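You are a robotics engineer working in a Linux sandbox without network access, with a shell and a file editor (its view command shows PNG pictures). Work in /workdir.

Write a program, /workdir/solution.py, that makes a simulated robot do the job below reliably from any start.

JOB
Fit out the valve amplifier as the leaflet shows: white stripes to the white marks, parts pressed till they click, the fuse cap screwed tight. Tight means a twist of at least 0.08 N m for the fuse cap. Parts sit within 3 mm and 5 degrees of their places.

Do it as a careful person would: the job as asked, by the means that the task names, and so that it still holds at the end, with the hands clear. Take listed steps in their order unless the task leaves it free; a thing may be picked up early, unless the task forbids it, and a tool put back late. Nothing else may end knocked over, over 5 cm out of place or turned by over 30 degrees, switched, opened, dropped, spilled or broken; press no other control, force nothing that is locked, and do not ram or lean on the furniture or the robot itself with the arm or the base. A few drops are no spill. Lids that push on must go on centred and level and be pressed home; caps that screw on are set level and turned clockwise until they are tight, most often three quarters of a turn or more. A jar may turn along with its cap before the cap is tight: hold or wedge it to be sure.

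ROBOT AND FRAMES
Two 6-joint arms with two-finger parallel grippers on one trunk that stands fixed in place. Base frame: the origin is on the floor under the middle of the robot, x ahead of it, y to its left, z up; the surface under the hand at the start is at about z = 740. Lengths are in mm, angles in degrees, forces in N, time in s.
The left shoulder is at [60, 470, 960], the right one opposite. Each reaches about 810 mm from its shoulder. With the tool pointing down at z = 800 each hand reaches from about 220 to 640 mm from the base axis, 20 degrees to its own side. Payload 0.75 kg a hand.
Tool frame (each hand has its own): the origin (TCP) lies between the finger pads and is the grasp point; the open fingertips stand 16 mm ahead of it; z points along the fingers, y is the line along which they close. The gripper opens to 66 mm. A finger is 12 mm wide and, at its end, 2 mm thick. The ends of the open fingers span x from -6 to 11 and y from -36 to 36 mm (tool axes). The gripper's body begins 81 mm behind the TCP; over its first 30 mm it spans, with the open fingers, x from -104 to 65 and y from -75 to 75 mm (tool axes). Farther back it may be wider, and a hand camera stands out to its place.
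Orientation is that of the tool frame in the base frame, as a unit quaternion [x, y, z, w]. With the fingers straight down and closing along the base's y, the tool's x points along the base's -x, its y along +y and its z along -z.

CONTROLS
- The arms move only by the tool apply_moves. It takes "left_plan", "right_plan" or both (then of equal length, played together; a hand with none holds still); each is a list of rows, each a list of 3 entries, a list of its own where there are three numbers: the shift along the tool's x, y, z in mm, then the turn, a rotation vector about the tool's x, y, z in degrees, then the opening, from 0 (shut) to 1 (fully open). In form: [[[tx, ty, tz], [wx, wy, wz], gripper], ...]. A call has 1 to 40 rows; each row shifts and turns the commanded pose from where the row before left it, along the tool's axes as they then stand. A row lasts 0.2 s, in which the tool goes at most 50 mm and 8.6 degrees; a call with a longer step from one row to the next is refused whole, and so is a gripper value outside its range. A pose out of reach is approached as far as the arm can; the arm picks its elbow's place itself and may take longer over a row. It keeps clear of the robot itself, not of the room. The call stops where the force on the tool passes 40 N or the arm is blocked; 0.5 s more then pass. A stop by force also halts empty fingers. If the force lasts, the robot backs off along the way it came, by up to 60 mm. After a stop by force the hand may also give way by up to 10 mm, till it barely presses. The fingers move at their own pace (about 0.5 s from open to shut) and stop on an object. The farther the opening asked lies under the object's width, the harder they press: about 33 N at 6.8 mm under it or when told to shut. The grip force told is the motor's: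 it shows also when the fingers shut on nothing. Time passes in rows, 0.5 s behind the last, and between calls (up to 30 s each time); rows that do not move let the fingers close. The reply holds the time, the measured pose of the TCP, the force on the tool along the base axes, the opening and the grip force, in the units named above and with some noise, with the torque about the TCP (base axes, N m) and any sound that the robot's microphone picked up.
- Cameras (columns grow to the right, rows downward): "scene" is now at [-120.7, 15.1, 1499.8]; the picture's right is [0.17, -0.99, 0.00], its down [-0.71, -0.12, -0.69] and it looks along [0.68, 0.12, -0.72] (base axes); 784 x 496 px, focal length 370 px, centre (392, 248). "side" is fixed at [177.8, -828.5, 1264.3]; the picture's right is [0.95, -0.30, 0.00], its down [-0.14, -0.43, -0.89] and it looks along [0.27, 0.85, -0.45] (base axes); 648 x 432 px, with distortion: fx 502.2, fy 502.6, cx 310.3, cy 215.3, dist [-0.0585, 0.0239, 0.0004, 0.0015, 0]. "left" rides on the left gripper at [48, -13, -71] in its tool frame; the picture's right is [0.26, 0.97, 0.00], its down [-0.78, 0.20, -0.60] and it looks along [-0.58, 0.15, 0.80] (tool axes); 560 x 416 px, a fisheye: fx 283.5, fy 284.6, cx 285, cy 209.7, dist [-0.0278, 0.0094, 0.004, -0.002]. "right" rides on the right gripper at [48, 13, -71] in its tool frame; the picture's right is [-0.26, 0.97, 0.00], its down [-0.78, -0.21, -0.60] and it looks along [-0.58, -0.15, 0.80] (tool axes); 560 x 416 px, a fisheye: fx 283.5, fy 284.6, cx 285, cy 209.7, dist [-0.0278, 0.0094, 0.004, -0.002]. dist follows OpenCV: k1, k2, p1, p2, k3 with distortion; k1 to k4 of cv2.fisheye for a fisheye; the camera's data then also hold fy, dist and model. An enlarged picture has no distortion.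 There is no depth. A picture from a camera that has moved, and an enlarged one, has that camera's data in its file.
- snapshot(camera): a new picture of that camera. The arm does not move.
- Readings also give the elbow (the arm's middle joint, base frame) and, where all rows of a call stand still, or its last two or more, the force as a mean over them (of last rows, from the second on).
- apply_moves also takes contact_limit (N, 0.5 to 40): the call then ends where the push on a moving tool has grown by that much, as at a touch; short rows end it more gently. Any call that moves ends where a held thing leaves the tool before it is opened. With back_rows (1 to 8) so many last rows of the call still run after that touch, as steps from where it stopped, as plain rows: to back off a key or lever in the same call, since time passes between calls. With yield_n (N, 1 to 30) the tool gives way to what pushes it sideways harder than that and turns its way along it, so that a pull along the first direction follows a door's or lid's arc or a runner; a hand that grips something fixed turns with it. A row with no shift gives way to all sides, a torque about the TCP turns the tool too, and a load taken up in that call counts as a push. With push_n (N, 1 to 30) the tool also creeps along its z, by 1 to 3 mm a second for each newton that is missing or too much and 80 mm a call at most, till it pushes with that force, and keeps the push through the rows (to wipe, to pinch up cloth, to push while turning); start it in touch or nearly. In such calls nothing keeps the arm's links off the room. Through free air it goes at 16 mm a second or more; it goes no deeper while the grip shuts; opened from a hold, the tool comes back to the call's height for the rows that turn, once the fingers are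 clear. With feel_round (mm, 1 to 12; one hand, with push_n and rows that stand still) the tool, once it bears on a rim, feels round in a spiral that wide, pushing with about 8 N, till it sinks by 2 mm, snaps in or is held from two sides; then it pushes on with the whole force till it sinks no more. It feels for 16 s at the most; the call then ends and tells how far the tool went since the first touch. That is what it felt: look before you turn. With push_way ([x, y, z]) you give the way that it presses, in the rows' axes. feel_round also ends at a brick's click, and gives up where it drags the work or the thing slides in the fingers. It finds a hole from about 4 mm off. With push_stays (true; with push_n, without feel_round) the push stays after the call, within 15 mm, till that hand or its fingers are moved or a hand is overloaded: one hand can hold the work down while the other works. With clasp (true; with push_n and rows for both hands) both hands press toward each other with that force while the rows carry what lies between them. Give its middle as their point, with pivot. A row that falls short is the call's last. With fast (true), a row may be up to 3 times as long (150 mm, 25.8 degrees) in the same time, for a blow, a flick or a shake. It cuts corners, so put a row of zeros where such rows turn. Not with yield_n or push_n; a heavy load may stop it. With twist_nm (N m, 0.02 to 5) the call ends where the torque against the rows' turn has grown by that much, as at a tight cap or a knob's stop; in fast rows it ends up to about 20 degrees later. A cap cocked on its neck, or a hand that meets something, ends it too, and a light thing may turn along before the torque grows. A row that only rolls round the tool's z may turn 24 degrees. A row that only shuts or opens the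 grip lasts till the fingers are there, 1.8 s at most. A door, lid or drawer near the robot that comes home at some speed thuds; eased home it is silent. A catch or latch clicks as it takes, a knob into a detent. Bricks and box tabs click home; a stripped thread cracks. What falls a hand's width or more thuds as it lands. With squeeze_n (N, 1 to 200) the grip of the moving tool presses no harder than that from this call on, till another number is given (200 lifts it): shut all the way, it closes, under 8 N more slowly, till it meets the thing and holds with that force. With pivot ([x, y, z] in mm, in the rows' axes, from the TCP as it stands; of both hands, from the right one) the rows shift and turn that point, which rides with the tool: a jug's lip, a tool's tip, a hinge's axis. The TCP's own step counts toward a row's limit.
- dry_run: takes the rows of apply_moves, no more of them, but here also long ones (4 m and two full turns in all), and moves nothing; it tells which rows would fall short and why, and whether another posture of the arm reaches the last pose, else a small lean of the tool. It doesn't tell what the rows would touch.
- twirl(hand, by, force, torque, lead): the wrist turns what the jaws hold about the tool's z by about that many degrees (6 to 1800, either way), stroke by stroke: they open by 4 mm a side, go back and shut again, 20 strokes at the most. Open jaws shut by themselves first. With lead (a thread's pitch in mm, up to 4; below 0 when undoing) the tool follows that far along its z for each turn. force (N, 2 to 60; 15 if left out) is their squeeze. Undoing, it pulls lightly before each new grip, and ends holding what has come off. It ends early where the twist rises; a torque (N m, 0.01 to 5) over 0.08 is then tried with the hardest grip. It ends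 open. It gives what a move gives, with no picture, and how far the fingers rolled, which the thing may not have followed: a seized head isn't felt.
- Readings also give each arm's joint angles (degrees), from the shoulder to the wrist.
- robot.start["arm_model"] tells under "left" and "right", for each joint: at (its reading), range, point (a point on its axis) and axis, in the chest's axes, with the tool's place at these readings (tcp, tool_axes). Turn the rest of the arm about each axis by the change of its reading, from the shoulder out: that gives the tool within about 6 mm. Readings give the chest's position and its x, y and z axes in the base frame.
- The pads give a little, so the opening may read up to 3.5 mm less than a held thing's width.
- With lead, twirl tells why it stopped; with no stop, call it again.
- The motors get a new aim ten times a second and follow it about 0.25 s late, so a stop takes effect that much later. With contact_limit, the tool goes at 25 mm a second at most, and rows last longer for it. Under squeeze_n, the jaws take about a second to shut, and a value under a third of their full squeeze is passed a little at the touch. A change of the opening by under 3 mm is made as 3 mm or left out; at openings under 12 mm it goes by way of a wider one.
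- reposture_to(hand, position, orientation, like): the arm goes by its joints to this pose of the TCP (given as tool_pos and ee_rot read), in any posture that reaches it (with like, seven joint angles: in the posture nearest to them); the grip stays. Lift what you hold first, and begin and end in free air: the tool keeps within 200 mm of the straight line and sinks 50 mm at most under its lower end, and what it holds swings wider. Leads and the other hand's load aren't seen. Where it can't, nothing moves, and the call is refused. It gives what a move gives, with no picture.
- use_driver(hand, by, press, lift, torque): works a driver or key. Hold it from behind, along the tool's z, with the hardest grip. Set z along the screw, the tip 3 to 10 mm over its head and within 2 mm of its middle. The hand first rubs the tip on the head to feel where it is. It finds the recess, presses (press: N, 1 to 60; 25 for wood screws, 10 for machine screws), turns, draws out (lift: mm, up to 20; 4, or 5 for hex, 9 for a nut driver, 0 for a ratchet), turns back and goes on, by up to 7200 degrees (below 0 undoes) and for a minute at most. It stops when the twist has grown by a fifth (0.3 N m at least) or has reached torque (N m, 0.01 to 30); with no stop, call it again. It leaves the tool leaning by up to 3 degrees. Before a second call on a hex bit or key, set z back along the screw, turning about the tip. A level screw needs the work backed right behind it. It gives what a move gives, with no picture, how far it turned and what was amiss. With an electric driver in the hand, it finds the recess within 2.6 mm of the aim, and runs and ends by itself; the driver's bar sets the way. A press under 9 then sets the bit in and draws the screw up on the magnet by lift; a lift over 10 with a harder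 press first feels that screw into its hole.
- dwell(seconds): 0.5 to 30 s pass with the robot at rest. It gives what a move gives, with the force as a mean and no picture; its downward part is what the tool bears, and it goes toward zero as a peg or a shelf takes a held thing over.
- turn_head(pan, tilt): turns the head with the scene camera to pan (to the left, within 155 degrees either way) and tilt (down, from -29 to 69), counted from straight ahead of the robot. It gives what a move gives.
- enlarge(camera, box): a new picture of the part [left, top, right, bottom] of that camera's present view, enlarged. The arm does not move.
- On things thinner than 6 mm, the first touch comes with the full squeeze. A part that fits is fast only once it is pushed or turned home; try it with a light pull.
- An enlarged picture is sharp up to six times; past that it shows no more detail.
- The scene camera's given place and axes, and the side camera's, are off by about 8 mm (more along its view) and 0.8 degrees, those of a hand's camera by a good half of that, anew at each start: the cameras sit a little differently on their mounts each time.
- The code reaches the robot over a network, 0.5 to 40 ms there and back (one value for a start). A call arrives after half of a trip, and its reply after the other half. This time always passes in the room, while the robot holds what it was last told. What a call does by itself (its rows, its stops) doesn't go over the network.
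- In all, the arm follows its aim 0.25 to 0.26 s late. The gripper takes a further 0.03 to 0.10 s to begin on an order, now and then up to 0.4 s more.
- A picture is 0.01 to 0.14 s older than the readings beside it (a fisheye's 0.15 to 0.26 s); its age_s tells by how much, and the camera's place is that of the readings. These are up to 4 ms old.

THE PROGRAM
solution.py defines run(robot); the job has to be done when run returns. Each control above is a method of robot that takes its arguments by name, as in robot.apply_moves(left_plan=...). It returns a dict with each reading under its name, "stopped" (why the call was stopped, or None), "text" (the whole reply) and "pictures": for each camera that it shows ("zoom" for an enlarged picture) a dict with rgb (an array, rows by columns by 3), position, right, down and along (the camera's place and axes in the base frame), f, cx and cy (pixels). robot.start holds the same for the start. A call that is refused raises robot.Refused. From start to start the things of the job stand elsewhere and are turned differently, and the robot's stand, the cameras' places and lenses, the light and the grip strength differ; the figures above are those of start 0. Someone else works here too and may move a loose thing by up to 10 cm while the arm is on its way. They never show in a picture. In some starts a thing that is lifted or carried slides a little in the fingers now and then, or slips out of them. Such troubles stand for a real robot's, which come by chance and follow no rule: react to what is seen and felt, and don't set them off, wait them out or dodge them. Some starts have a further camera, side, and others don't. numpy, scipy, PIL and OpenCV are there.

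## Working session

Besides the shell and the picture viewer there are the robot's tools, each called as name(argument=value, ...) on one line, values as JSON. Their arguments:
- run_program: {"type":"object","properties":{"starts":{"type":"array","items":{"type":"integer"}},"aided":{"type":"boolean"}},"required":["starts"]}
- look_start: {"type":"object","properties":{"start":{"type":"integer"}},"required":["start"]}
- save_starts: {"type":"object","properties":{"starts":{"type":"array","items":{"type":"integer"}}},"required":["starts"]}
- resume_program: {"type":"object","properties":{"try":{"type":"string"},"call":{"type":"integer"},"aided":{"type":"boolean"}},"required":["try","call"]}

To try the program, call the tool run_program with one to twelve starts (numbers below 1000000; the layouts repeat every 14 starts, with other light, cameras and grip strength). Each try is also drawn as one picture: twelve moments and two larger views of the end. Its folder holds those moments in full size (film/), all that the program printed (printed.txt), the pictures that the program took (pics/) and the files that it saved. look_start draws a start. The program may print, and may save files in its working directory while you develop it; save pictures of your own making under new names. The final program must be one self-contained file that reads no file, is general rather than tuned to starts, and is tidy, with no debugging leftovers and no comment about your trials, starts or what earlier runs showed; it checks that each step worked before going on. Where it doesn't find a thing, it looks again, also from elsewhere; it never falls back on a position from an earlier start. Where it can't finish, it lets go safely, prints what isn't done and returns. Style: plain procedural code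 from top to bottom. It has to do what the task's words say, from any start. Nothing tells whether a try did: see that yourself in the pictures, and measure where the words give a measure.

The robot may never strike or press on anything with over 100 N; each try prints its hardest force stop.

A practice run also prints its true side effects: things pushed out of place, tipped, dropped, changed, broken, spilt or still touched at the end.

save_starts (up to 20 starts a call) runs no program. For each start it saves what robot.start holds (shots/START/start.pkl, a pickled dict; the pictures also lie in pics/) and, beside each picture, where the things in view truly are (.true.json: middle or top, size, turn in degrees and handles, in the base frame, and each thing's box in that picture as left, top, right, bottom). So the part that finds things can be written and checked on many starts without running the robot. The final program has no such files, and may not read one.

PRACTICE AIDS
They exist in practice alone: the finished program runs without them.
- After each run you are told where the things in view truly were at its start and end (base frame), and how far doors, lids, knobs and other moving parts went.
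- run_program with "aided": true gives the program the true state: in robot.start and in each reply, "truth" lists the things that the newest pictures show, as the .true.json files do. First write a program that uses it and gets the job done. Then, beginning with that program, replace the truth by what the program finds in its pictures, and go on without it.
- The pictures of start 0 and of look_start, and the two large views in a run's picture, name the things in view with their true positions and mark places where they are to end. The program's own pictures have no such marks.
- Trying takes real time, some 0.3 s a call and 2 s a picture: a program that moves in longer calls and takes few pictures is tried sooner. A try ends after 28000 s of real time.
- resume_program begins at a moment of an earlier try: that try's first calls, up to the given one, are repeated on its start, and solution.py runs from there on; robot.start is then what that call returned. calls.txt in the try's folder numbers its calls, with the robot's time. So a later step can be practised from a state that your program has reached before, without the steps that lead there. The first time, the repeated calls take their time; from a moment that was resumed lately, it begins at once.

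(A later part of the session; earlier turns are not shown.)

```bash
cd /workdir; cat src/75_pick.py src/80_fit.py
```

```text
# ---------------------------------------------------------------------------------------------
# Picking parts up, looking them over, passing them on and setting them down
# ---------------------------------------------------------------------------------------------
TURNS = np.arange(0, 360, 0.5)
CLEAR = 0.35


def part_view(camera, kind, T, border):
    return look(camera, ball(middle_of(kind, T), np.hypot(kind.radius, kind.height / 2) + border))


def flipped(kind, T):
    return T @ shift(z=kind.height) @ ry(180)


def stripe_signs(view, kind, T):
    """For each turn of a part at T about its axis: how clearly, and how squarely, the view shows its stripe there."""
    out, side = (np.column_stack([sin(TURNS + a), -cos(TURNS + a), 0 * TURNS]) for a in (0, 90))
    if kind.pins:
        (radius, _), (_, neck), *_ = kind.profile
        middles = np.array([(radius + 0.3) * out + z * Z for z in np.linspace(0.25, 0.75, 7) * neck])
        half, facing = 1.5, (unit((carry(inv(T), view.camera[:3, 3]) - middles[3]) * [1, 1, 0]) * out).sum(1) > 0.5
    else:
        middles = np.array([r * out + (kind.height + 0.2) * Z for r in np.linspace(0.35, 0.8, 7) * kind.radius])
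        half, facing = 1., True
    points = carry(T, middles + np.array([-1.6, -0.6, 0, 0.6, 1.6])[:, None, None, None] * half * side)
    light = np.log(sample(view.rgb, project(view, points)).min(-1) + 15)
    steps = np.median([light[1:4].min(0) - light[[0, 4]].mean(0), light[[1, 3]].sum(0) - light[[0, 4]].sum(0)], axis=1)
    covered = hidden(points[:, 3].reshape(-1, 3), view.camera[:3, 3], view.covers, 0.5).reshape(5, -1).any(0)
    return np.where(facing & ~covered & inside(view, project(view, points[2, 3])), steps, np.nan)


def stripe_turn(signs, views=2):
    """The turn at which the stripe is most likely, and how clear that is. A gleam moves from view to view, so
    it takes so many views to be sure; without any sign of it, the stripe is where no view has looked."""
    signs = np.reshape(signs, (-1, 2, len(TURNS)))
    seen, signs = np.isfinite(signs[:, 0]), np.nan_to_num(signs)
    clarity = np.where(seen, maximum_filter1d(signs[:, 0], 21, mode="wrap"), 9).min(0, initial=9)
    clarity = np.minimum(clarity, np.select([seen.sum(0) >= views, seen.any(0)], [9, CLEAR], CLEAR - 0.1))
    best = np.argmax(clarity + 0.01 * signs[:, 0].sum(0) - 0.001 * gaussian_filter1d(seen.sum(0) * 1., 40, mode="wrap"))
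    around = signs[:, 1].sum(0)[(np.arange(-20, 21) + best) % len(TURNS)]
    weights = np.maximum(around - 0.5 * around.max(), 1e-9)
    return TURNS[best] + np.linspace(-10, 10, 41) @ weights / weights.sum(), clarity[best]


def look_closely(hand, part):
    """Measure a loose part's pose with the hand's camera."""
    kind = part.kind
    view = part_view(hand, kind, part.pose, 22)
    view.covers += chassis_solids() + [solids_of(other)[0] for other in world.loose if other is not part]
    guesses = [part.pose] + [flipped(kind, part.pose)] * (part.stance == "lying" and kind is not SCREEN)
    found = max((fit([view], kind.outline, T, leeway(kind, part.stance, T, 6, 3), 5) for T in guesses),
                key=lambda f: f.score * paint_score(view, kind, f.pose) ** 0.5)
    turn, clarity = stripe_turn(stripe_signs(view, kind, found.pose), 1) if kind in KNOBS else (0, 1)
    if found.score < 0.3 or clarity < 0.25:
        world.loose.remove(part)
        world.refuted.append(part)
        raise Trouble(f"the {kind.name} is not where it was")
    part.pose = found.pose @ rz(turn)


def load_leeway(T, slide=3, swing=5):
    """How a part may shift in the fingers of a tool at T."""
    return freedom(T @ shift(*PAD), (slide, 0.5, slide), (0.8, swing, 0.8))


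def measure_load(hand, view, slide=3, swing=5):
    load, T = arms[hand].load, tool(hand)
    found = fit([view], load.kind.outline, T @ load.pose, load_leeway(T, slide, swing), 4)
    load.pose = inv(T) @ found.pose
    return found.score


def close_on(hand, kind, T, width):
    """Shut the fingers on the part at T, which brings it into line with them; it is then the hand's load."""
    if not width - 6 < grip(hand, 0) < width + 2.5:
        return False
    pose = inv(tool(hand)) @ T
    middle = pose[:3, 3] + pose[:3, 2] * ((PAD - pose[:3, 3]) @ pose[:3, 2])
    if kind is COVER:
        square = np.cross(pose[:3, 0], Y * np.sign(pose[1, 0]))
    else:
        square = np.cross(pose[:3, 2], pose[:3, 2] * [1, 0, 1])
    pose = shift(*middle * [1, 0, 1]) @ turned(np.degrees(square)) @ shift(*-middle) @ pose
    arms[hand].load = Record(kind=kind, pose=pose, width=arms[hand].width, tries=0)
    return True


def approach(hand, T):
    """A posture from which the hand's camera sees the place of a grasp at T."""
    for back, up in ((65, 0), (45, 25), (25, 40), (40, 0), (25, 0)):
        q = posture(hand, shift(z=up) @ T @ shift(z=-back), 2)
        if np.abs(q - posture(hand, T, 0)).max() < 60:
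            return q
    raise Trouble("a place is out of reach")


def pick_up(parts, choose):
    """Pick up the part that is easiest to get; choose(hand, part) tells the ways of doing so."""
    option = best_pick(parts, choose)
    if not option:
        raise Trouble(f"there is no grasp on the {parts[0].kind.name}")
    hand, part = option.hand, option.part
    park(OTHER[hand])
    for _ in range(3):
        arms[hand].opening = OPENING
        travel(hand, approach(hand, part.pose @ option.hold), 2)
        look_closely(hand, part)
        option = best_pick([part], lambda taker, _: choose(hand, part) if taker == hand else [])
        if not option:
            raise Trouble(f"there is no grasp on the {part.kind.name}")
        goal = part.pose @ option.hold
        if np.abs(posture(hand, goal) - joints(hand)).max() < 45 and norm(turn_of(inv(tool(hand)) @ goal)) < 25:
            break
    else:
        travel(hand, approach(hand, goal))
    arms[hand].opening = option.opening
    straight(hand, goal @ shift(z=-24))
    straight(hand, goal, 5)
    settle_at(hand, goal, PAD, 1, 3)
    world.loose.remove(part)
    map_room()
    if not close_on(hand, part.kind, part.pose, option.width):
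        grip(hand, option.opening)
        straight(hand, goal @ shift(z=-24))
        raise Trouble(f"the grasp on the {part.kind.name} missed")
    straight(hand, shift(z=30) @ goal, 6)
    check_hold(hand)
    return option


def check_hold(hand):
    if arms[hand].width < arms[hand].load.width - 6 or arms[hand].width < 1:
        name, arms[hand].load = arms[hand].load.kind.name, None
        raise Trouble(f"the {name} slipped out of the hand")


def show(hand, point, facing):
    """Hold a point of the load up with a direction of it (both in the tool's frame) towards the scene camera."""
    eye, arm = state.head[:3, 3], arms[hand]
    places = [(x, -SIDE[hand] * y, z) for x in (260, 360) for y in (90, 220) for z in (1000, 1100)]
    poses = np.array([along(place, eye - place, Z) @ rz(spin) for place in np.array(places) for spin in range(0, 360, 15)])
    poses = poses @ inv(along(point, facing, np.roll(facing, 1) + 0.1))
    q = posture(hand, poses)
    cost = strain(q) + np.nan_to_num(np.abs(q - joints(hand)).max(1)) / 40 + norm(poses[:, :3, 3] - eye, axis=1) / 150
    other = arm_solids(OTHER[hand], joints(OTHER[hand]), OPENING)
    for i in np.argsort(cost)[:min(40, np.isfinite(cost).sum())]:
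        points = arm_points(hand, q[i], arm.width, arm.load)
        if (clearance(points[None])[0] >= 20 and gap(points, other) > 40 and points[:-len(FOREARM_POINTS), 0].min() > 80
                and not hidden(ball(carry(poses[i], point), 20), eye, forearm_solids(hand, q[i]) + other).any()):
            travel(hand, q[i], 2)
            T = tool(hand) @ arm.load.pose
            view = part_view("scene", arm.load.kind, T, 12)
            found = fit([view], arm.load.kind.outline, T, freedom(frame(carry(T, Z * 20)), (3, 3, 3), (1.5, 1.5, 1.5)), 4)
            return view, found.pose
    raise Trouble("the part can't be shown to the camera")


def find_stripe(hand, sides, signs=()):
    """Show the scene camera some sides of the held valve till its stripe is found; tell whether it was."""
    load, sides, signs = arms[hand].load, list(sides), list(signs)
    while True:
        turn, clarity = stripe_turn(signs)
        side = min(sides, key=lambda side: abs(wrap(side - turn)), default=turn + 180)
        if clarity > CLEAR or abs(wrap(side - turn)) > 70:
            load.pose = load.pose @ rz(turn)
            return clarity > CLEAR
        sides.remove(side)
        view, T = show(hand, carry(load.pose, 10 * Z), load.pose[:3, :3] @ (sin(side), -cos(side), -0.2))
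        signs.append(stripe_signs(view, load.kind, T))


def end_is_closed(view, T):
    """Whether the upper end of the screen at T is evenly lit, as the inside of a tube is not."""
    points = carry(T, np.vstack([ring_points(r, SCREEN.height, 24) for r in (3, 6, 9, 12, 14)]))
    light = np.log(sample(view.rgb, project(view, points)).mean(-1) + 10)
    return np.ptp(np.percentile(light, (5, 95))) < 0.1


def look_over(hand):
    """Find out just how a long part lies in the hand that picked it up."""
    load = arms[hand].load
    view = part_view(hand, load.kind, tool(hand) @ load.pose, 12)
    if measure_load(hand, view) < 0.2:
        raise Trouble(f"the {load.kind.name} is not to be seen in the hand")
    axis = load.pose[:3, 2]
    ahead = unit(Z - axis * axis[2])
    if load.kind.pins:
        find_stripe(hand, heading(ahead @ load.pose[:3, :3]) + np.arange(0, 181, 45),
                    [stripe_signs(view, load.kind, tool(hand) @ load.pose)])
    if load.kind is SCREEN:
        view, T = show(hand, carry(load.pose, Z * SCREEN.height), unit(axis + 0.7 * ahead))
        if not end_is_closed(view, T):
            load.pose = flipped(SCREEN, load.pose)


def hand_over(giver, plan):
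    """Pass the load to the other hand."""
    taker, load = OTHER[giver], arms[giver].load
    travel(giver, posture(giver, plan.pose))
    T = tool(giver) @ load.pose
    arms[taker].opening = plan.opening
    travel(taker, posture(taker, T @ shift(z=55) @ plan.hold, 0), 2)
    check_hold(giver)
    T = tool(giver) @ load.pose
    found = fit([part_view(taker, load.kind, T, 15)], load.kind.outline, T,
                freedom(T @ shift(z=load.kind.height / 2), (3, 3, 2), (1.5, 1.5, 0)), 4)
    T = found.pose if found.score > 0.25 else T
    straight(taker, T @ plan.hold, 6)
    settle_at(taker, T @ plan.hold, PAD, 1, 3)
    if not close_on(taker, load.kind, T, plan.width):
        grip(taker, plan.opening)
        straight(taker, T @ shift(z=55) @ plan.hold)
        raise Trouble(f"the {load.kind.name} was not taken over")
    arms[giver].load = None
    grip(giver, load.width + 14)
    straight(giver, tool(giver) @ shift(z=-60), 12, 0)
    park(giver)
    return taker


def set_down(hand, job=None, keep_off=()):
    """Set the load down clear of some solids, and if for a job, where it is easy to take for that."""
    load = arms[hand].load
    rest = best_rest(hand, job, keep_off)
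    goal = rest @ inv(load.pose)
    travel(hand, posture(hand, shift(z=25) @ goal, 0))
    straight(hand, shift(z=3) @ goal, 6)
    straight(hand, shift(z=-1.5) @ goal, 2)
    arms[hand].load = None
    world.loose.append(Record(kind=load.kind, stance="lying" if load.kind in LONG else "standing", pose=rest, score=1))
    grip(hand, load.width + 13)
    withdraw(hand)
    map_room()
    if load.kind in LONG and rest[2, 2] > 0.1:
        survey()


def roll_aside(part, way):
    """Push a lying part sideways with shut fingertips."""
    hand = min(HANDS, key=lambda hand: best_push(hand, part, way)[1])
    park(OTHER[hand])
    arms[hand].opening = OPENING
    travel(hand, approach(hand, best_push(hand, part, way)[0]), 2)
    look_closely(hand, part)
    start, cost = best_push(hand, part, way)
    if cost < 30:
        grip(hand, 0, 8)
        travel(hand, posture(hand, shift(z=25) @ start, 0))
        straight(hand, start, 5)
        settle_at(hand, start, TIP, 1, 3)
        straight(hand, shift(*way + 3 * unit(way)) @ start, 1.5)
        withdraw(hand)
        survey()


def make_room(parts, choose):
    """If it is hard to pick up any of the parts, move a neighbour away, or roll one of them clear."""
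    option = best_pick(parts, choose)
    cost = option.cost if option else 45
    distance = lambda other: min(norm(other.pose[:3, 3] - part.pose[:3, 3]) for part in parts)
    for other in sorted(world.loose, key=distance) if cost > 12 else ():
        if other.kind not in (FUSE, parts[0].kind) and distance(other) < 220:
            freed = best_pick(parts, choose, other)
            if freed and freed.cost < cost - 5 and best_pick([other], picks_to_move):
                hand = pick_up([other], picks_to_move).hand
                return set_down(hand, keep_off=[drum(170, TABLE, DECK, freed.part.pose[:2, 3])])
    for part, distance in itertools.product(parts, (12, -12, 24, -24)) if cost > 20 else ():
        way = distance * unit(np.cross(Z, part.pose[:3, 2]))
        rolled = Record(**{**vars(part), "pose": shift(*way) @ part.pose})
        freed = part.stance == "lying" and best_pick([rolled], choose, part)
        if freed and freed.cost < cost - 6 and min(best_push(hand, part, way)[1] for hand in HANDS) < 20:
            return roll_aside(part, way)


# ---------------------------------------------------------------------------------------------
# Fitting parts
# ---------------------------------------------------------------------------------------------
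FEELING = np.vstack([np.zeros((1, 3)), ring_points(1.2, 0, 6), ring_points(2.4, 0, 8)])
TIGHT = 0.14        # N m


def loose(kind):
    if not any(part.kind is kind for part in world.loose):
        search(kind)
    return [part for part in world.loose if part.kind is kind]


def take_long(job):
    """Pick a long part up across its body and pass it to the hand that is to fit it."""
    for _ in range(3):
        make_room(loose(job.kind), picks_across)
        giver = pick_up(loose(job.kind), picks_across).hand
        look_over(giver)
        plan = plan_handover(giver, job)
        if plan:
            return hand_over(giver, plan)
        set_down(giver)
    raise Trouble(f"the {job.kind.name} can't be passed on")


def take_short(job):
    """Pick a standing part up with a hand that can fit it, if need be after moving it."""
    seats = {hand: seat_grasps(hand, job) for hand in HANDS}
    for detour in (7, 14, 22, 30):
        def choose(hand, part):
            moves = picks_to_move(hand, part) if job.kind is not FUSE else []
            for option in moves:
                option.cost += seats[hand][1].min(initial=5) + detour
            return picks_to_fit(hand, part, seats[hand]) + moves

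        make_room(loose(job.kind), choose)
        option = pick_up(loose(job.kind), choose)
        if option.fits:
            return option.hand
        set_down(option.hand, job)
    raise Trouble(f"no hand can fit the {job.kind.name}")


def seat_view(hand, job):
    around = np.clip(job.pose[:3, 3] * [1, 1, 0] + ring_points(110, 0, 8), (-150, -100, 0), (150, 100, 0))
    fingers = carry(inv(world.chassis) @ tool(hand), ball(PAD, 25))
    return chassis_view(hand, world.chassis, np.vstack([around, fingers]))


def chassis_seen(view, job):
    """The chassis' pose as a hand's camera shows it round a job's seat."""
    found = fit([view], chassis_outline, world.chassis, freedom(world.chassis @ job.pose, (4, 4, 3), (1, 1, 1)), 4)
    if found.score < 0.4:
        raise Trouble("the chassis is not where it was")
    return found.pose


def line_up(hand, job):
    """Bring the load over its seat, and tell the seat's pose as the hand's camera sees it."""
    load = arms[hand].load
    if job.kind.pins and not find_stripe(hand, np.arange(-157.5, 180, 45)):
        raise Trouble(f"the stripe of the {job.kind.name} is not to be seen")
    spins = np.array([rz(spin) for spin in SPINS.get(job.kind, [0])])
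    cost = seat_costs(hand, job, spins @ inv(load.pose))
    if not np.isfinite(cost.min()):
        raise Trouble(f"the seat of the {job.kind.name} is out of reach")
    seat = job.pose @ spins[cost.argmin()]
    park(OTHER[hand])
    travel(hand, posture(hand, world.chassis @ seat @ shift(z=job.rims[0] + 20) @ inv(load.pose), 0), 2)
    check_hold(hand)
    view = seat_view(hand, job)
    if measure_load(hand, view, 2, 3) < 0.2:
        raise Trouble(f"the {job.kind.name} is not to be seen in the hand")
    if job.kind in KNOBS:
        load.pose = load.pose @ rz(stripe_turn(stripe_signs(view, job.kind, tool(hand) @ load.pose), 1)[0])
    view.covers += placed(tool(hand), solids_of(load))
    return chassis_seen(view, job) @ seat


def height_over(hand, seat):
    return (inv(seat) @ tool(hand) @ arms[hand].load.pose)[2, 3]


def bear_down(hand, seat, height, force=0):
    """Move the load down its seat's axis to a height, pressing with a force on top of that."""
    load = arms[hand].load
    path = line(hand, seat @ shift(z=height_over(hand, seat)) @ inv(load.pose), seat @ shift(z=height) @ inv(load.pose), 2)
    pushes = [jacobian(hand, q, load.pose[:3, 3])[:, :3] @ (-force * seat[:3, 2]) for q in path]
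    play({hand: rows_along(hand, path, pushes)})
    return height_over(hand, seat)


def pass_rim(hand, seat, rim):
    """Lower the load past the height of a rim, feeling round where it comes to stand on that; tell where it went in."""
    load = arms[hand].load
    for offset in FEELING:
        aim = seat @ shift(*offset)
        above = aim @ shift(z=rim + 3.5) @ inv(load.pose)
        straight(hand, above, 5)
        settle_at(hand, above, load.pose[:3, 3], 0.4, 4)
        if bear_down(hand, aim, rim - 8) < rim - 4:
            return aim
    raise Trouble(f"the {load.kind.name} does not go into its seat")


def press_home(hand, job, seat, forces):
    """Press the load into its seat, harder and harder, till it clicks or, if it has no click, is down."""
    height = bear_down(hand, seat, job.stop - 2)
    for force in forces:
        if "snap" in state.heard or height < job.stop + (-6 if job.clicks else 1):
            break
        height = bear_down(hand, seat, max(height - 5, job.stop - 4), force)
    bear_down(hand, seat, height - 0.1)


def press_on_top(job):
    """Press a part that stands in its seat home with shut fingertips."""
    rows, holds = grasps([job.kind.height], range(-36, 37, 6), range(0, 360, 15), [TIP[2]])
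    poses = world.chassis @ job.pose @ shift(z=8) @ holds
    best = {hand: best_pose(hand, poses, (rows[:, 1] / 12) ** 2, 0, [lifted(35), lifted(-10)]) for hand in HANDS}
    hand = min(HANDS, key=lambda hand: best[hand][1])
    if best[hand][1] > 40:
        raise Trouble(f"the top of the {job.kind.name} is out of reach")
    park(OTHER[hand])
    grip(hand, 0)
    travel(hand, posture(hand, shift(z=35) @ poses[best[hand][0]], 0), 2)
    seat, hold = chassis_seen(seat_view(hand, job), job) @ job.pose, holds[best[hand][0]]
    straight(hand, seat @ shift(z=job.stop + 10) @ hold, 6)
    settle_at(hand, seat @ shift(z=job.stop + 10) @ hold, TIP)
    arms[hand].load = Record(pose=inv(hold))
    try:
        press_home(hand, job, seat, (8, 14, 20, 25, 29) if job.clicks else (5,))
    finally:
        arms[hand].load = None
    withdraw(hand)
    return hand


def seat_error(camera, job):
    """How far above its seat the camera shows a fitted part; infinite if it doesn't show it there."""
    T = world.chassis @ job.pose @ shift(z=job.stop)
    view = part_view(camera, job.kind, T, 45)
    view.covers += placed(world.chassis, CHASSIS_SOLIDS + [solid for other in world.fitted if other is not job
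                                                           for solid in solids_of(other)])
    found = fit([view], job.kind.outline, T, freedom(T, (1.5, 1.5, 4), (1, 1, 0)), 4)
    return (inv(T) @ found.pose)[2, 3] if found.score > 0.3 else np.inf


def seat_part(hand, job):
    """Put the load into its seat, press it in and let go."""
    load = arms[hand].load
    load.tries += 1
    seat = line_up(hand, job)
    state.heard = ""
    for rim in job.rims:
        seat = pass_rim(hand, seat, rim)
    world.fitted.append(job)
    try:
        press_home(hand, job, seat, (5, 10, 15, 20, 25) if job.clicks else (4,))
    finally:
        arms[hand].load = None
        map_room()
    grip(hand, load.width + 10)
    withdraw(hand)


def fit_part(job):
    """Fit a part and make sure that it is home: by its click, or if it has none, by the look of it."""
    hand = next((hand for hand in HANDS if arms[hand].load), None)
    if job not in world.fitted:
        hand = hand or (take_long(job) if job.kind in LONG else take_short(job))
        seat_part(hand, job)
    for _ in range(3):
        if job.clicks and "snap" in state.heard:
            return
        error = seat_error(hand, job) if hand else np.inf
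        if error > 10:
            park(*HANDS)
            error = seat_error("scene", job)
        if error < 3.5 and not job.clicks:
            return
        if error > 10:
            world.fitted.remove(job)
            raise Trouble(f"the {job.kind.name} is not in its seat")
        hand = press_on_top(job)
    raise Trouble(f"the {job.kind.name} does not go home")


def tighten(job):
    """Screw the cap down, stroke by stroke, till two strokes running end at a twist that makes it tight."""
    holds = np.array([job.pose @ shift(z=19) @ rz(-turn) @ DOWN @ shift(*-PAD) for turn in np.arange(0, 360, 7.5)])
    hand = min(HANDS, key=lambda hand: np.median(strain(posture(hand, world.chassis @ holds))))

    def stroke(chassis):
        path = posture(hand, chassis @ holds, 0)
        path = np.roll(path, -np.nan_to_num(np.abs(path[:, 5] + 146 * SIDE[hand]), nan=360).argmin(), 0)[:40]
        if np.isnan(path).any():
            raise Trouble("the fuse cap is out of reach")
        return path

    park(OTHER[hand])
    arms[hand].opening = 40
    travel(hand, stroke(shift(z=40) @ world.chassis)[0], 2)
    path, stops = stroke(chassis_seen(seat_view(hand, job), job)), 0
    start = forward(hand, path[0])
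    straight(hand, start, 6)
    for _ in range(8):
        follow({hand: paced(hand, [joints(hand), path[0]], spin=8.2)})
        settle_at(hand, start, PAD, 1, 3)
        if grip(hand, 0, 28) < 2 * CAP.radius - 6:
            raise Trouble("the fuse cap is not on its holder")
        stops = stops + 1 if play({hand: rows_along(hand, path[1:])}, twist_nm=TIGHT) else 0
        grip(hand, 38)
        if stops == 2:
            return withdraw(hand)
    raise Trouble("the fuse cap does not get tight")
```

```bash
cd /workdir; cat dev/wrap.py dev/tr.py dev/off.py dev/sv.py dev/go.sh dev/build.sh dev/sub.py dev/mock.py
```

```text
# ======================= development wrappers =======================
import pickle, time, os, sys, io, contextlib, traceback, builtins
np.set_printoptions(precision=1, suppress=True, linewidth=220)
cv2.setNumThreads(1)
KINDS={k.name:k for k in SEARCH_ORDER}
def d6(T): return np.r_[T[:3,3],turn_of(T)]
DEV=Record(calls=0,views=0,out=None,ims=[],truth=None)
def log(*a):
    DEV.out.write('%6.1f #%d '%(state.reading['time'] if hasattr(state,'reading') else 0,DEV.calls)+' '.join(('%.2f'%x if isinstance(x,float) else str(x)) for x in a)+'\n'); DEV.out.flush()
def print(*a): log('PRINT',*a); builtins.print(*a)
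class Proxy:
    def __init__(s,r): s.r=r; s.start=r.start; s.Refused=r.Refused
    def __getattr__(s,n):
        f=getattr(s.r,n)
        def g(**k):
            DEV.calls+=1
            r=f(**k)
            odd=[l for l in r['text'].splitlines() if not any(l.startswith(p) for p in ('stops so far','time','left joints','right joints','left_','right_','chest','head pan','truth'))] if n not in('enlarge','snapshot') else []
            if odd or r.get('stopped'): log('  TEXT',n,r.get('stopped'),' | '.join(odd)[:400])
            if 'truth' in r: DEV.truth=r['truth']
            return r
        return g
class Pk(pickle.Pickler):
    def persistent_id(s,o):
        if isinstance(o,Record) and hasattr(o,'profile'): return o.name
    def reducer_override(s,o):
        if isinstance(o,Record): return (dict,(),None,None,iter(list(vars(o).items())+[('__rec__',1)]))
        return NotImplemented
class Up(pickle.Unpickler):
    def persistent_load(s,n): return KINDS[n]
def revive(o,memo):
    if id(o) in memo: return memo[id(o)]
    if isinstance(o,dict):
        if '__rec__' in o:
            r=memo[id(o)]=Record(); vars(r).update({k:revive(v,memo) for k,v in o.items() if k!='__rec__'}); return r
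        return {k:revive(v,memo) for k,v in o.items()}
    if isinstance(o,(list,tuple)): return type(o)(revive(v,memo) for v in o)
    return o
def dump(o,name):
    with open(name,'wb') as f: Pk(f).dump(o)
def undump(name): return revive(Up(open(name,'rb')).load(),{})
def snapshot_state():
    return dict(state={k:v for k,v in vars(state).items() if k not in('robot','reading','lenses')},lenses={c:{k:(v if k!='rgb' else v.shape) for k,v in l.items()} for c,l in state.lenses.items()},
                world={k:v for k,v in vars(world).items() if k!='heights'},arms=arms,calls=DEV.calls,views=DEV.views)
def checkpoint(tag):
    dump(snapshot_state(),'ck%04d.pkl'%DEV.calls); log('CHECKPOINT',tag)
def restore(name):
    D=undump(name); vars(state).update(D['state']); vars(world).update(D['world']); arms.update(D['arms'])
    state.lenses={c:{**l,'rgb':np.zeros(l['rgb'],np.uint8)} for c,l in D['lenses'].items()}
    DEV.calls,DEV.views=D['calls'],D['views']
    world.fitted=[next(j for j in JOBS if j.kind is f.kind and np.allclose(j.pose,f.pose)) for f in world.fitted]
    if hasattr(world,'backdrop'): map_room()
def overlay(view,items):
    im=np.ascontiguousarray(np.asarray(view.raw).astype(np.uint8)).copy()
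    for outline,T,col in items:
        for p in trace(view,outline,T,np.zeros((1,6))).pixels: cv2.circle(im,(int(p[0]*16),int(p[1]*16)),13,col,-1,cv2.LINE_AA,4)
    return im
def keep_image(name,im): cv2.imwrite(name,im[...,::-1],[cv2.IMWRITE_JPEG_QUALITY,92])
_look,_fit=look,fit
def look(camera,points):
    v=_look(camera,points); DEV.views+=1; v.id=DEV.views; v.items=[]; v.cam=camera
    os.makedirs('v',exist_ok=True)
    dump(dict(png=cv2.imencode('.png',np.asarray(v.raw))[1],camera=v.camera,f=v.f,centre=v.centre,covers=v.covers,cam=camera,tools={h:tool(h) for h in HANDS},loads={h:arms[h].load for h in HANDS},
              chassis=getattr(world,'chassis',None),fitted=world.fitted,loose=world.loose,by=sys._getframe(1).f_code.co_name,call=DEV.calls),'v/%03d.pkl'%v.id)
    return v
def fit(views,outline,T,twists,*a,**k):
    r=_fit(views,outline,T,twists,*a,**k); v=views[0]
    if hasattr(v,'id'):
        who=sys._getframe(1).f_code.co_name
        log('  fit v%d %s %s score %.2f sup %d'%(v.id,v.cam,who,r.score,r.support),'moved',d6(inv(T)@r.pose))
        v.items.append((outline,r.pose,[(255,255,0),(0,255,255),(255,0,255)][len(v.items)%3]))
        im=overlay(v,v.items); cv2.putText(im,'%d %s %.2f'%(v.id,who,r.score),(4,16),0,.55,(255,255,0),1,cv2.LINE_AA); keep_image('v/%03d.jpg'%v.id,im)
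    return r
_find_parts=find_parts
def find_parts(plan,wanted):
    t=time.process_time(); parts=_find_parts(plan,wanted); plan.free=None
    keep_image('survey%04d.jpg'%DEV.calls,np.rot90(overlay(plan,[(p.kind.outline,p.pose,(255,255,0)) for p in parts]+[(lambda e,st=st:tray_edges(st),T,(255,0,0)) for T,st in zip(world.trays,(STANDS,FUSE_STAND))])))
    log('survey %.0fs'%(time.process_time()-t),len(parts),'of',len(wanted),' '.join('%s/%s%d(%d,%d)'%(p.kind.name[:7],p.stance[0],p.score*100,*p.pose[:2,3]) for p in parts)); return parts
def traced(name,show=lambda r,*a,**k:''):
    f=globals()[name]
    def g(*a,**k):
        t=time.process_time(); r=f(*a,**k); log(name,[x if isinstance(x,(str,int)) else round(x,1) for x in a if isinstance(x,(str,int,float))],show(r,*a,**k),'cpu %.1f'%(time.process_time()-t)); return r
    globals()[name]=g
def force(h): return np.array(state.reading[h+'_wrist_force'])
def _init(s,*a): Exception.__init__(s,*a); log('TROUBLE',*a,'in',[f.name for f in traceback.extract_stack()[-7:-1] if f.name!='g'])
Trouble.__init__=_init
def session(body):
    def run(robot):
        DEV.out=open('out.txt','w')
        try: body(Proxy(robot))
        except Exception: log('CRASH',traceback.format_exc()); builtins.print('CRASH',traceback.format_exc()[-300:])
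        log('END cpu',time.process_time())
    return run
def resume(robot,name):
    state.robot=robot; restore(name); note(robot.start)
def true_offset(kind,seat_local,tag=''):
    if 'truth' not in state.robot.start: return
    tr=state.robot.snapshot(camera='scene').get('truth')
    if not tr: return
    tr=tr if isinstance(tr,list) else tr['things']
    ch=[t for t in tr if 'chassis' in t['name']][0]; C=shift(*ch['centre'][:2],DECK)@rz(ch['yaw'])
    own=[t for t in tr if t['name'].endswith(kind.name)]
    if not own: return log('TRUE none')
    t=min(own,key=lambda t:norm((carry(inv(C@seat_local),t['centre']))[:2]))
    log('TRUE',tag,kind.name,'foot',carry(inv(C@seat_local),t['centre'])-Z*(kind.height-kind.pins)/2,'yaw',wrap(t['yaw']-ch['yaw']),'tilt',t['tilt'])
traced('check_chassis',lambda r:(round(r,1),d6(world.chassis)))
traced('choose_handles',lambda r,g:r and [(h,carry(o.hold,PAD).round(),int(acos(-o.hold[2,2])),round(float(o.cost),1)) for h,o in r.items()])
def hs(H): return 'z%.0f t%.0f turn%.0f'%(carry(H,PAD)[2],atan2(H[2,0],-H[2,2]),heading(H[:3,1]))
traced('pick_up',lambda o,*a:(o.part.kind.name,o.hand,hs(o.hold),'cost %.1f'%o.cost,o.fits,o.part.pose[:3,3],'q',joints(o.hand)))
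traced('close_on',lambda r,h,k,T,w:(r,arms[h].width))
traced('plan_handover',lambda o,*a:o and (hs(o.hold),'cost %.1f'%o.cost,o.pose[:3,3]))
traced('stripe_turn',lambda r,s,*a:np.array([wrap(r[0]),r[1]*10,len(s)]))
traced('end_is_closed',lambda r,view,T:(r,np.ptp(np.percentile(np.log(sample(view.rgb,project(view,carry(T,np.vstack([ring_points(r,76,24) for r in (3,6,9,12,14)])))).mean(-1)+10),(5,95)))))
traced('bear_down',lambda r,h,seat,*a:(d6(inv(seat)@tool(h)@arms[h].load.pose),'F',force(h),'w',arms[h].width))
traced('line_up',lambda r,h,job:(hs(inv(arms[h].load.pose)),'q',joints(h)))
traced('set_down',lambda r,*a,**k:world.loose[-1].pose[:3,3]); traced('drag',lambda r,g:(d6(world.chassis),[arms[h].width for h in HANDS]))
traced('press_home',lambda r,*a:state.heard); traced('press_on_top'); traced('find_stripe',lambda r,*a:r); traced('seat_error',lambda r,*a:r); traced('search'); traced('make_room'); traced('roll_aside',lambda r,p,w:w)
traced('tighten',lambda r,j:state.reading['right_wrist_torque']+state.reading['left_wrist_torque'])
_fit_part,_seat_part,_tighten,_play=fit_part,seat_part,tighten,play
def fit_part(job):
    log('======== JOB',JOBS.index(job),job.kind.name); checkpoint('job %d'%JOBS.index(job)); DEV.job=job
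    return _fit_part(job)
def seat_part(hand,job):
    checkpoint('taken'); r=_seat_part(hand,job); true_offset(job.kind,job.pose,'END'); return r
def tighten(job):
    checkpoint('tighten'); r=_tighten(job); true_offset(job.kind,job.pose,'TIGHT'); return r
def play(plans,*a,**k):
    r=_play(plans,*a,**k)
    if 'twist_nm' in k: log('  stroke',r,[(arms[h].width,joints(h)[5].round(),state.reading[h+'_wrist_torque']) for h in plans])
    return r
_stripe_signs=stripe_signs
def stripe_signs(view,kind,T):
    dump(dict(T=T,kind=kind,covers=view.covers),'v/%03d_stripe.pkl'%view.id); return _stripe_signs(view,kind,T)
_run=run
@session
def run(robot): _run(robot)
def go_on(ck,last=99,tight=False):
    @session
    def run(robot):
        resume(robot,'/workdir/runs/'+ck)
        if tight: persist(tighten,JOBS[2])
        for job in JOBS[:last+1]:
            if job in world.fitted: continue
            persist(fit_part,job)
            if job.kind is CAP: persist(tighten,job)
        clear_hands()
    return run
import sys; sys.path.insert(0,'/workdir')
import glob as _g
for _f in sorted(_g.glob('/workdir/src/*.py'))+['/workdir/dev/wrap.py']: exec(compile(open(_f).read(),_f,'exec'))
import glob, json
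from PIL import Image
DEV.out=sys.stdout; print=builtins.print; fit=_fit; find_parts=_find_parts
def getview(run,i):
    D=undump('%s/v/%03d.pkl'%(rundir(run),i)); v=view_of(dict(rgb=cv2.imdecode(D['png'],1),f=D['f'],cx=D['centre'][0]+.5,cy=D['centre'][1]+.5),D['camera']); v.covers=D['covers']; v.D=D; return v
def rundir(r): return r if '/' in r else glob.glob('/workdir/runs/%s_start%s'%tuple(r.split(':')))[0]
def sheet(ims,out='/workdir/view/a.png',cols=3,w=None):
    if w: ims=[cv2.resize(i,(w,int(i.shape[0]*w/i.shape[1])),interpolation=cv2.INTER_AREA) for i in ims]
    H=max(i.shape[0] for i in ims);W=max(i.shape[1] for i in ims);cols=min(cols,len(ims))
    M=np.zeros((H*((len(ims)+cols-1)//cols),W*cols,3),np.uint8)
    for k,i in enumerate(ims): M[(k//cols)*H:(k//cols)*H+i.shape[0],(k%cols)*W:(k%cols)*W+i.shape[1]]=i
    Image.fromarray(M).save(out)
# usage: sv.py run:start:ids ... [w=400] [c=4] [raw]
import sys,glob,pickle,numpy as np,cv2,os
w,c,raw,ims=400,4,False,[]
class U(pickle.Unpickler):
    def persistent_load(s,n): return n
for a in sys.argv[1:]:
    if a.startswith('w='): w=int(a[2:])
    elif a.startswith('c='): c=int(a[2:])
    elif a=='raw': raw=not raw
    else:
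        r,s,ids=a.split(':'); d=glob.glob('/workdir/runs/%s_start%s'%(r,s))[0]
        for part in ids.split(','):
            lo,*hi=map(int,part.split('-'))
            for i in range(lo,(hi or [lo])[0]+1):
                p='%s/v/%03d'%(d,i)
                if not os.path.exists(p+'.pkl'): continue
                if os.path.exists(p+'.jpg') and not raw: im=cv2.imread(p+'.jpg')
                else: im=cv2.imdecode(U(open(p+'.pkl','rb')).load()['png'],1)[...,::-1].copy(); cv2.putText(im,str(i),(4,16),0,.55,(0,255,255),1)
                h,ww=im.shape[:2]
                if ww>h: im=im[:,(ww-h)//2:(ww+h)//2] if 'wide' not in os.environ else im
                ims.append(im)
ims=[cv2.resize(i,(w,int(i.shape[0]*w/i.shape[1])),interpolation=cv2.INTER_AREA) for i in ims]
H=max(i.shape[0] for i in ims); c=min(c,len(ims)); M=np.zeros((H*((len(ims)+c-1)//c),w*c,3),np.uint8)
for k,i in enumerate(ims): M[k//c*H:k//c*H+i.shape[0],k%c*w:k%c*w+w]=i
cv2.imwrite('/workdir/view/a.png',M)
#!/bin/bash
# go.sh RUNDIR CALL [extra args]
cd /workdir; printf "run=go_on('%s/ck%04d.pkl'%s)\n" $1 $2 "${3:+,$3}" > /tmp/go.py; sh dev/build.sh dev/tr.py /tmp/go.py
#!/bin/bash
cd /workdir; cat src/*.py dev/wrap.py "$@" > solution.py; python -m py_compile solution.py && wc -l solution.py
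def sub(p,a,b):
    p='/workdir/'+p; s=open(p).read(); assert a in s,(p,a); assert s.count(a)==1,('many',p,a); open(p,'w').write(s.replace(a,b))
def redef(p,name,new):
    import re
    p='/workdir/'+p; s=open(p).read(); m=re.search(r'^def %s\(.*?(?=^\S|\Z)'%name,s,re.S|re.M)
    m=re.compile(r'^def %s\(.*\n(?:(?:[ \t].*)?\n)*'%name,re.M).search(s); assert m,name
    tail='\n\n' if m.end()<len(s) else ''
    open(p,'w').write(s[:m.start()]+((new.strip('\n')+'\n'+tail) if new.strip() else '')+s[m.end():])
# offline run of the planning logic with ideal arms and eyes:  mock.py layout...
exec(open('/workdir/dev/off.py').read())
R=pickle.load(open('/tmp/near.pkl','rb'))
M=Record(clock=0.)
def rows_along(hand,path,pushes=None):
    arms[hand].goal=path[-1]; assert np.isfinite(path).all(); return [0]*len(path)
def play(plans,rest=1,**k):
    M.clock+=.5+.2*(rest+max(map(len,plans.values())))
    for h,rows in plans.items():
        a=arms[h]
        if rows: a.motors=a.goal
        if a.opening>0: a.width=a.opening
def reset_aim(h): pass
DUMMY=np.random.default_rng(0).integers(60,200,(64,64,3)).astype(np.uint8)
def look(camera,points):
    M.pics+=1; assert np.isfinite(points).all(); return view_of(dict(rgb=DUMMY,f=30,cx=32,cy=32),camera_pose(camera))
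def fit(views,outline,T,tw,*a,**k): return Record(pose=T,score=.9,support=100,amounts=np.zeros(len(tw)),spread=np.eye(len(tw))*.01)
_ps,_st,_ec,_co=paint_score,stripe_turn,end_is_closed,close_on
def paint_score(v,k,T): _ps(v,k,T); M.flip+=1; return 1-1e-6*M.flip
def stripe_turn(s,*a):
    _st(s,*a); who=sys._getframe(2).f_code.co_name
    if who=='look_over': return M.rng.uniform(0,360),1
    return 0,(1 if len(s)>1 else 0)
def end_is_closed(v,T): _ec(v,T); return M.rng.random()<.5
def close_on(hand,kind,T,width):
    arms[hand].width=width-1; return _co(hand,kind,T,width)
def survey(): park(*HANDS); map_room()
def check_chassis(): return 0
def hs(H): return 'z%.0f t%.0f'%(carry(H,PAD)[2],atan2(H[2,0],-H[2,2]))
def setup(s):
    W=pickle.load(open('/tmp/sv%d.pkl'%s,'rb')); world.chassis=W['chassis']; world.trays=W['trays']; world.fitted=[]; world.refuted=[]; world.backdrop=[block((775,900),(-140,260),(740,1040))]
    world.tray_solids=sum([placed(T,TRAY_SOLIDS+[drum(r,0,h,(x,y)) for x,y,r,_,h in st]) for T,st in zip(W['trays'],(STANDS,FUSE_STAND))],[])
    world.loose=[Record(kind=KINDS[n],stance=st,pose=shift(z=-d[2])@T) for s2,i,n,st,T,sc,e,d in R if s2==s]
    for h in HANDS: arms[h]=Record(offsets=np.zeros(7),motors=HOME[h],width=66,opening=66,load=None,mount=MOUNT[h],trim=np.zeros((2,6)),way=np.zeros(6))
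    state.head=shift(-120,15,1500)@rz(-88)@rx(-137); state.heard=''; state.reading={'time':0}
    M.clock=M.pics=M.flip=0; M.rng=np.random.default_rng(s); map_room()
_pick_up,_ph=pick_up,plan_handover
def pick_up(*a):
    o=_pick_up(*a); M.line+=' %s[%s %.0f]'%(o.hand[0],hs(o.hold),o.cost); return o
def plan_handover(*a):
    o=_ph(*a); M.line+=' >%s'%(o and '[%s %.0f]'%(hs(o.hold),o.cost)); return o
Trouble.__init__=lambda s,*a:Exception.__init__(s,*a)
_sd=set_down
def set_down(h,*a,**k):
    _sd(h,*a,**k); M.line+=' down%s'%world.loose[-1].pose[:2,3].round()
def press_home(*a): state.heard='snap'
def search(k): raise Trouble('unseen')
def one(s):
    setup(14+s%14); M.rng=np.random.default_rng(s); out='%d:'%s; t=time.time(); M.line=''
    draw_up(30); out+=M.line+' at %s'%d6(world.chassis)[[0,1,5]]
    for job in JOBS:
        M.line='\n   '+job.kind.name[:9]; t0=M.clock
        try:
            fit_part(job)
        except Trouble as e:
            if str(e)!='unseen': M.line+=' TROUBLE %s %s'%(e,[f.name for f in traceback.extract_tb(e.__traceback__)][2:])
            for h in HANDS: arms[h].load=None; arms[h].motors=HOME[h]
        if job not in world.fitted: world.fitted.append(job)
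        map_room()
        if VERBOSE or 'TROUBLE' in M.line or 'down' in M.line or max([0]+[float(c) for c in re.findall(r' (\d+)\]',M.line)])>7: out+=M.line+' %.0fs'%(M.clock-t0)
    return out+'\n   robot %.0fs pics %d cpu %.0fs'%(M.clock,M.pics,time.time()-t)
import re
VERBOSE='v' in sys.argv
if __name__=='__main__':
    from multiprocessing import Pool
    for l in Pool(2).imap(one,[int(a) for a in sys.argv[1:] if a!='v'] or range(14)): print(l)
```

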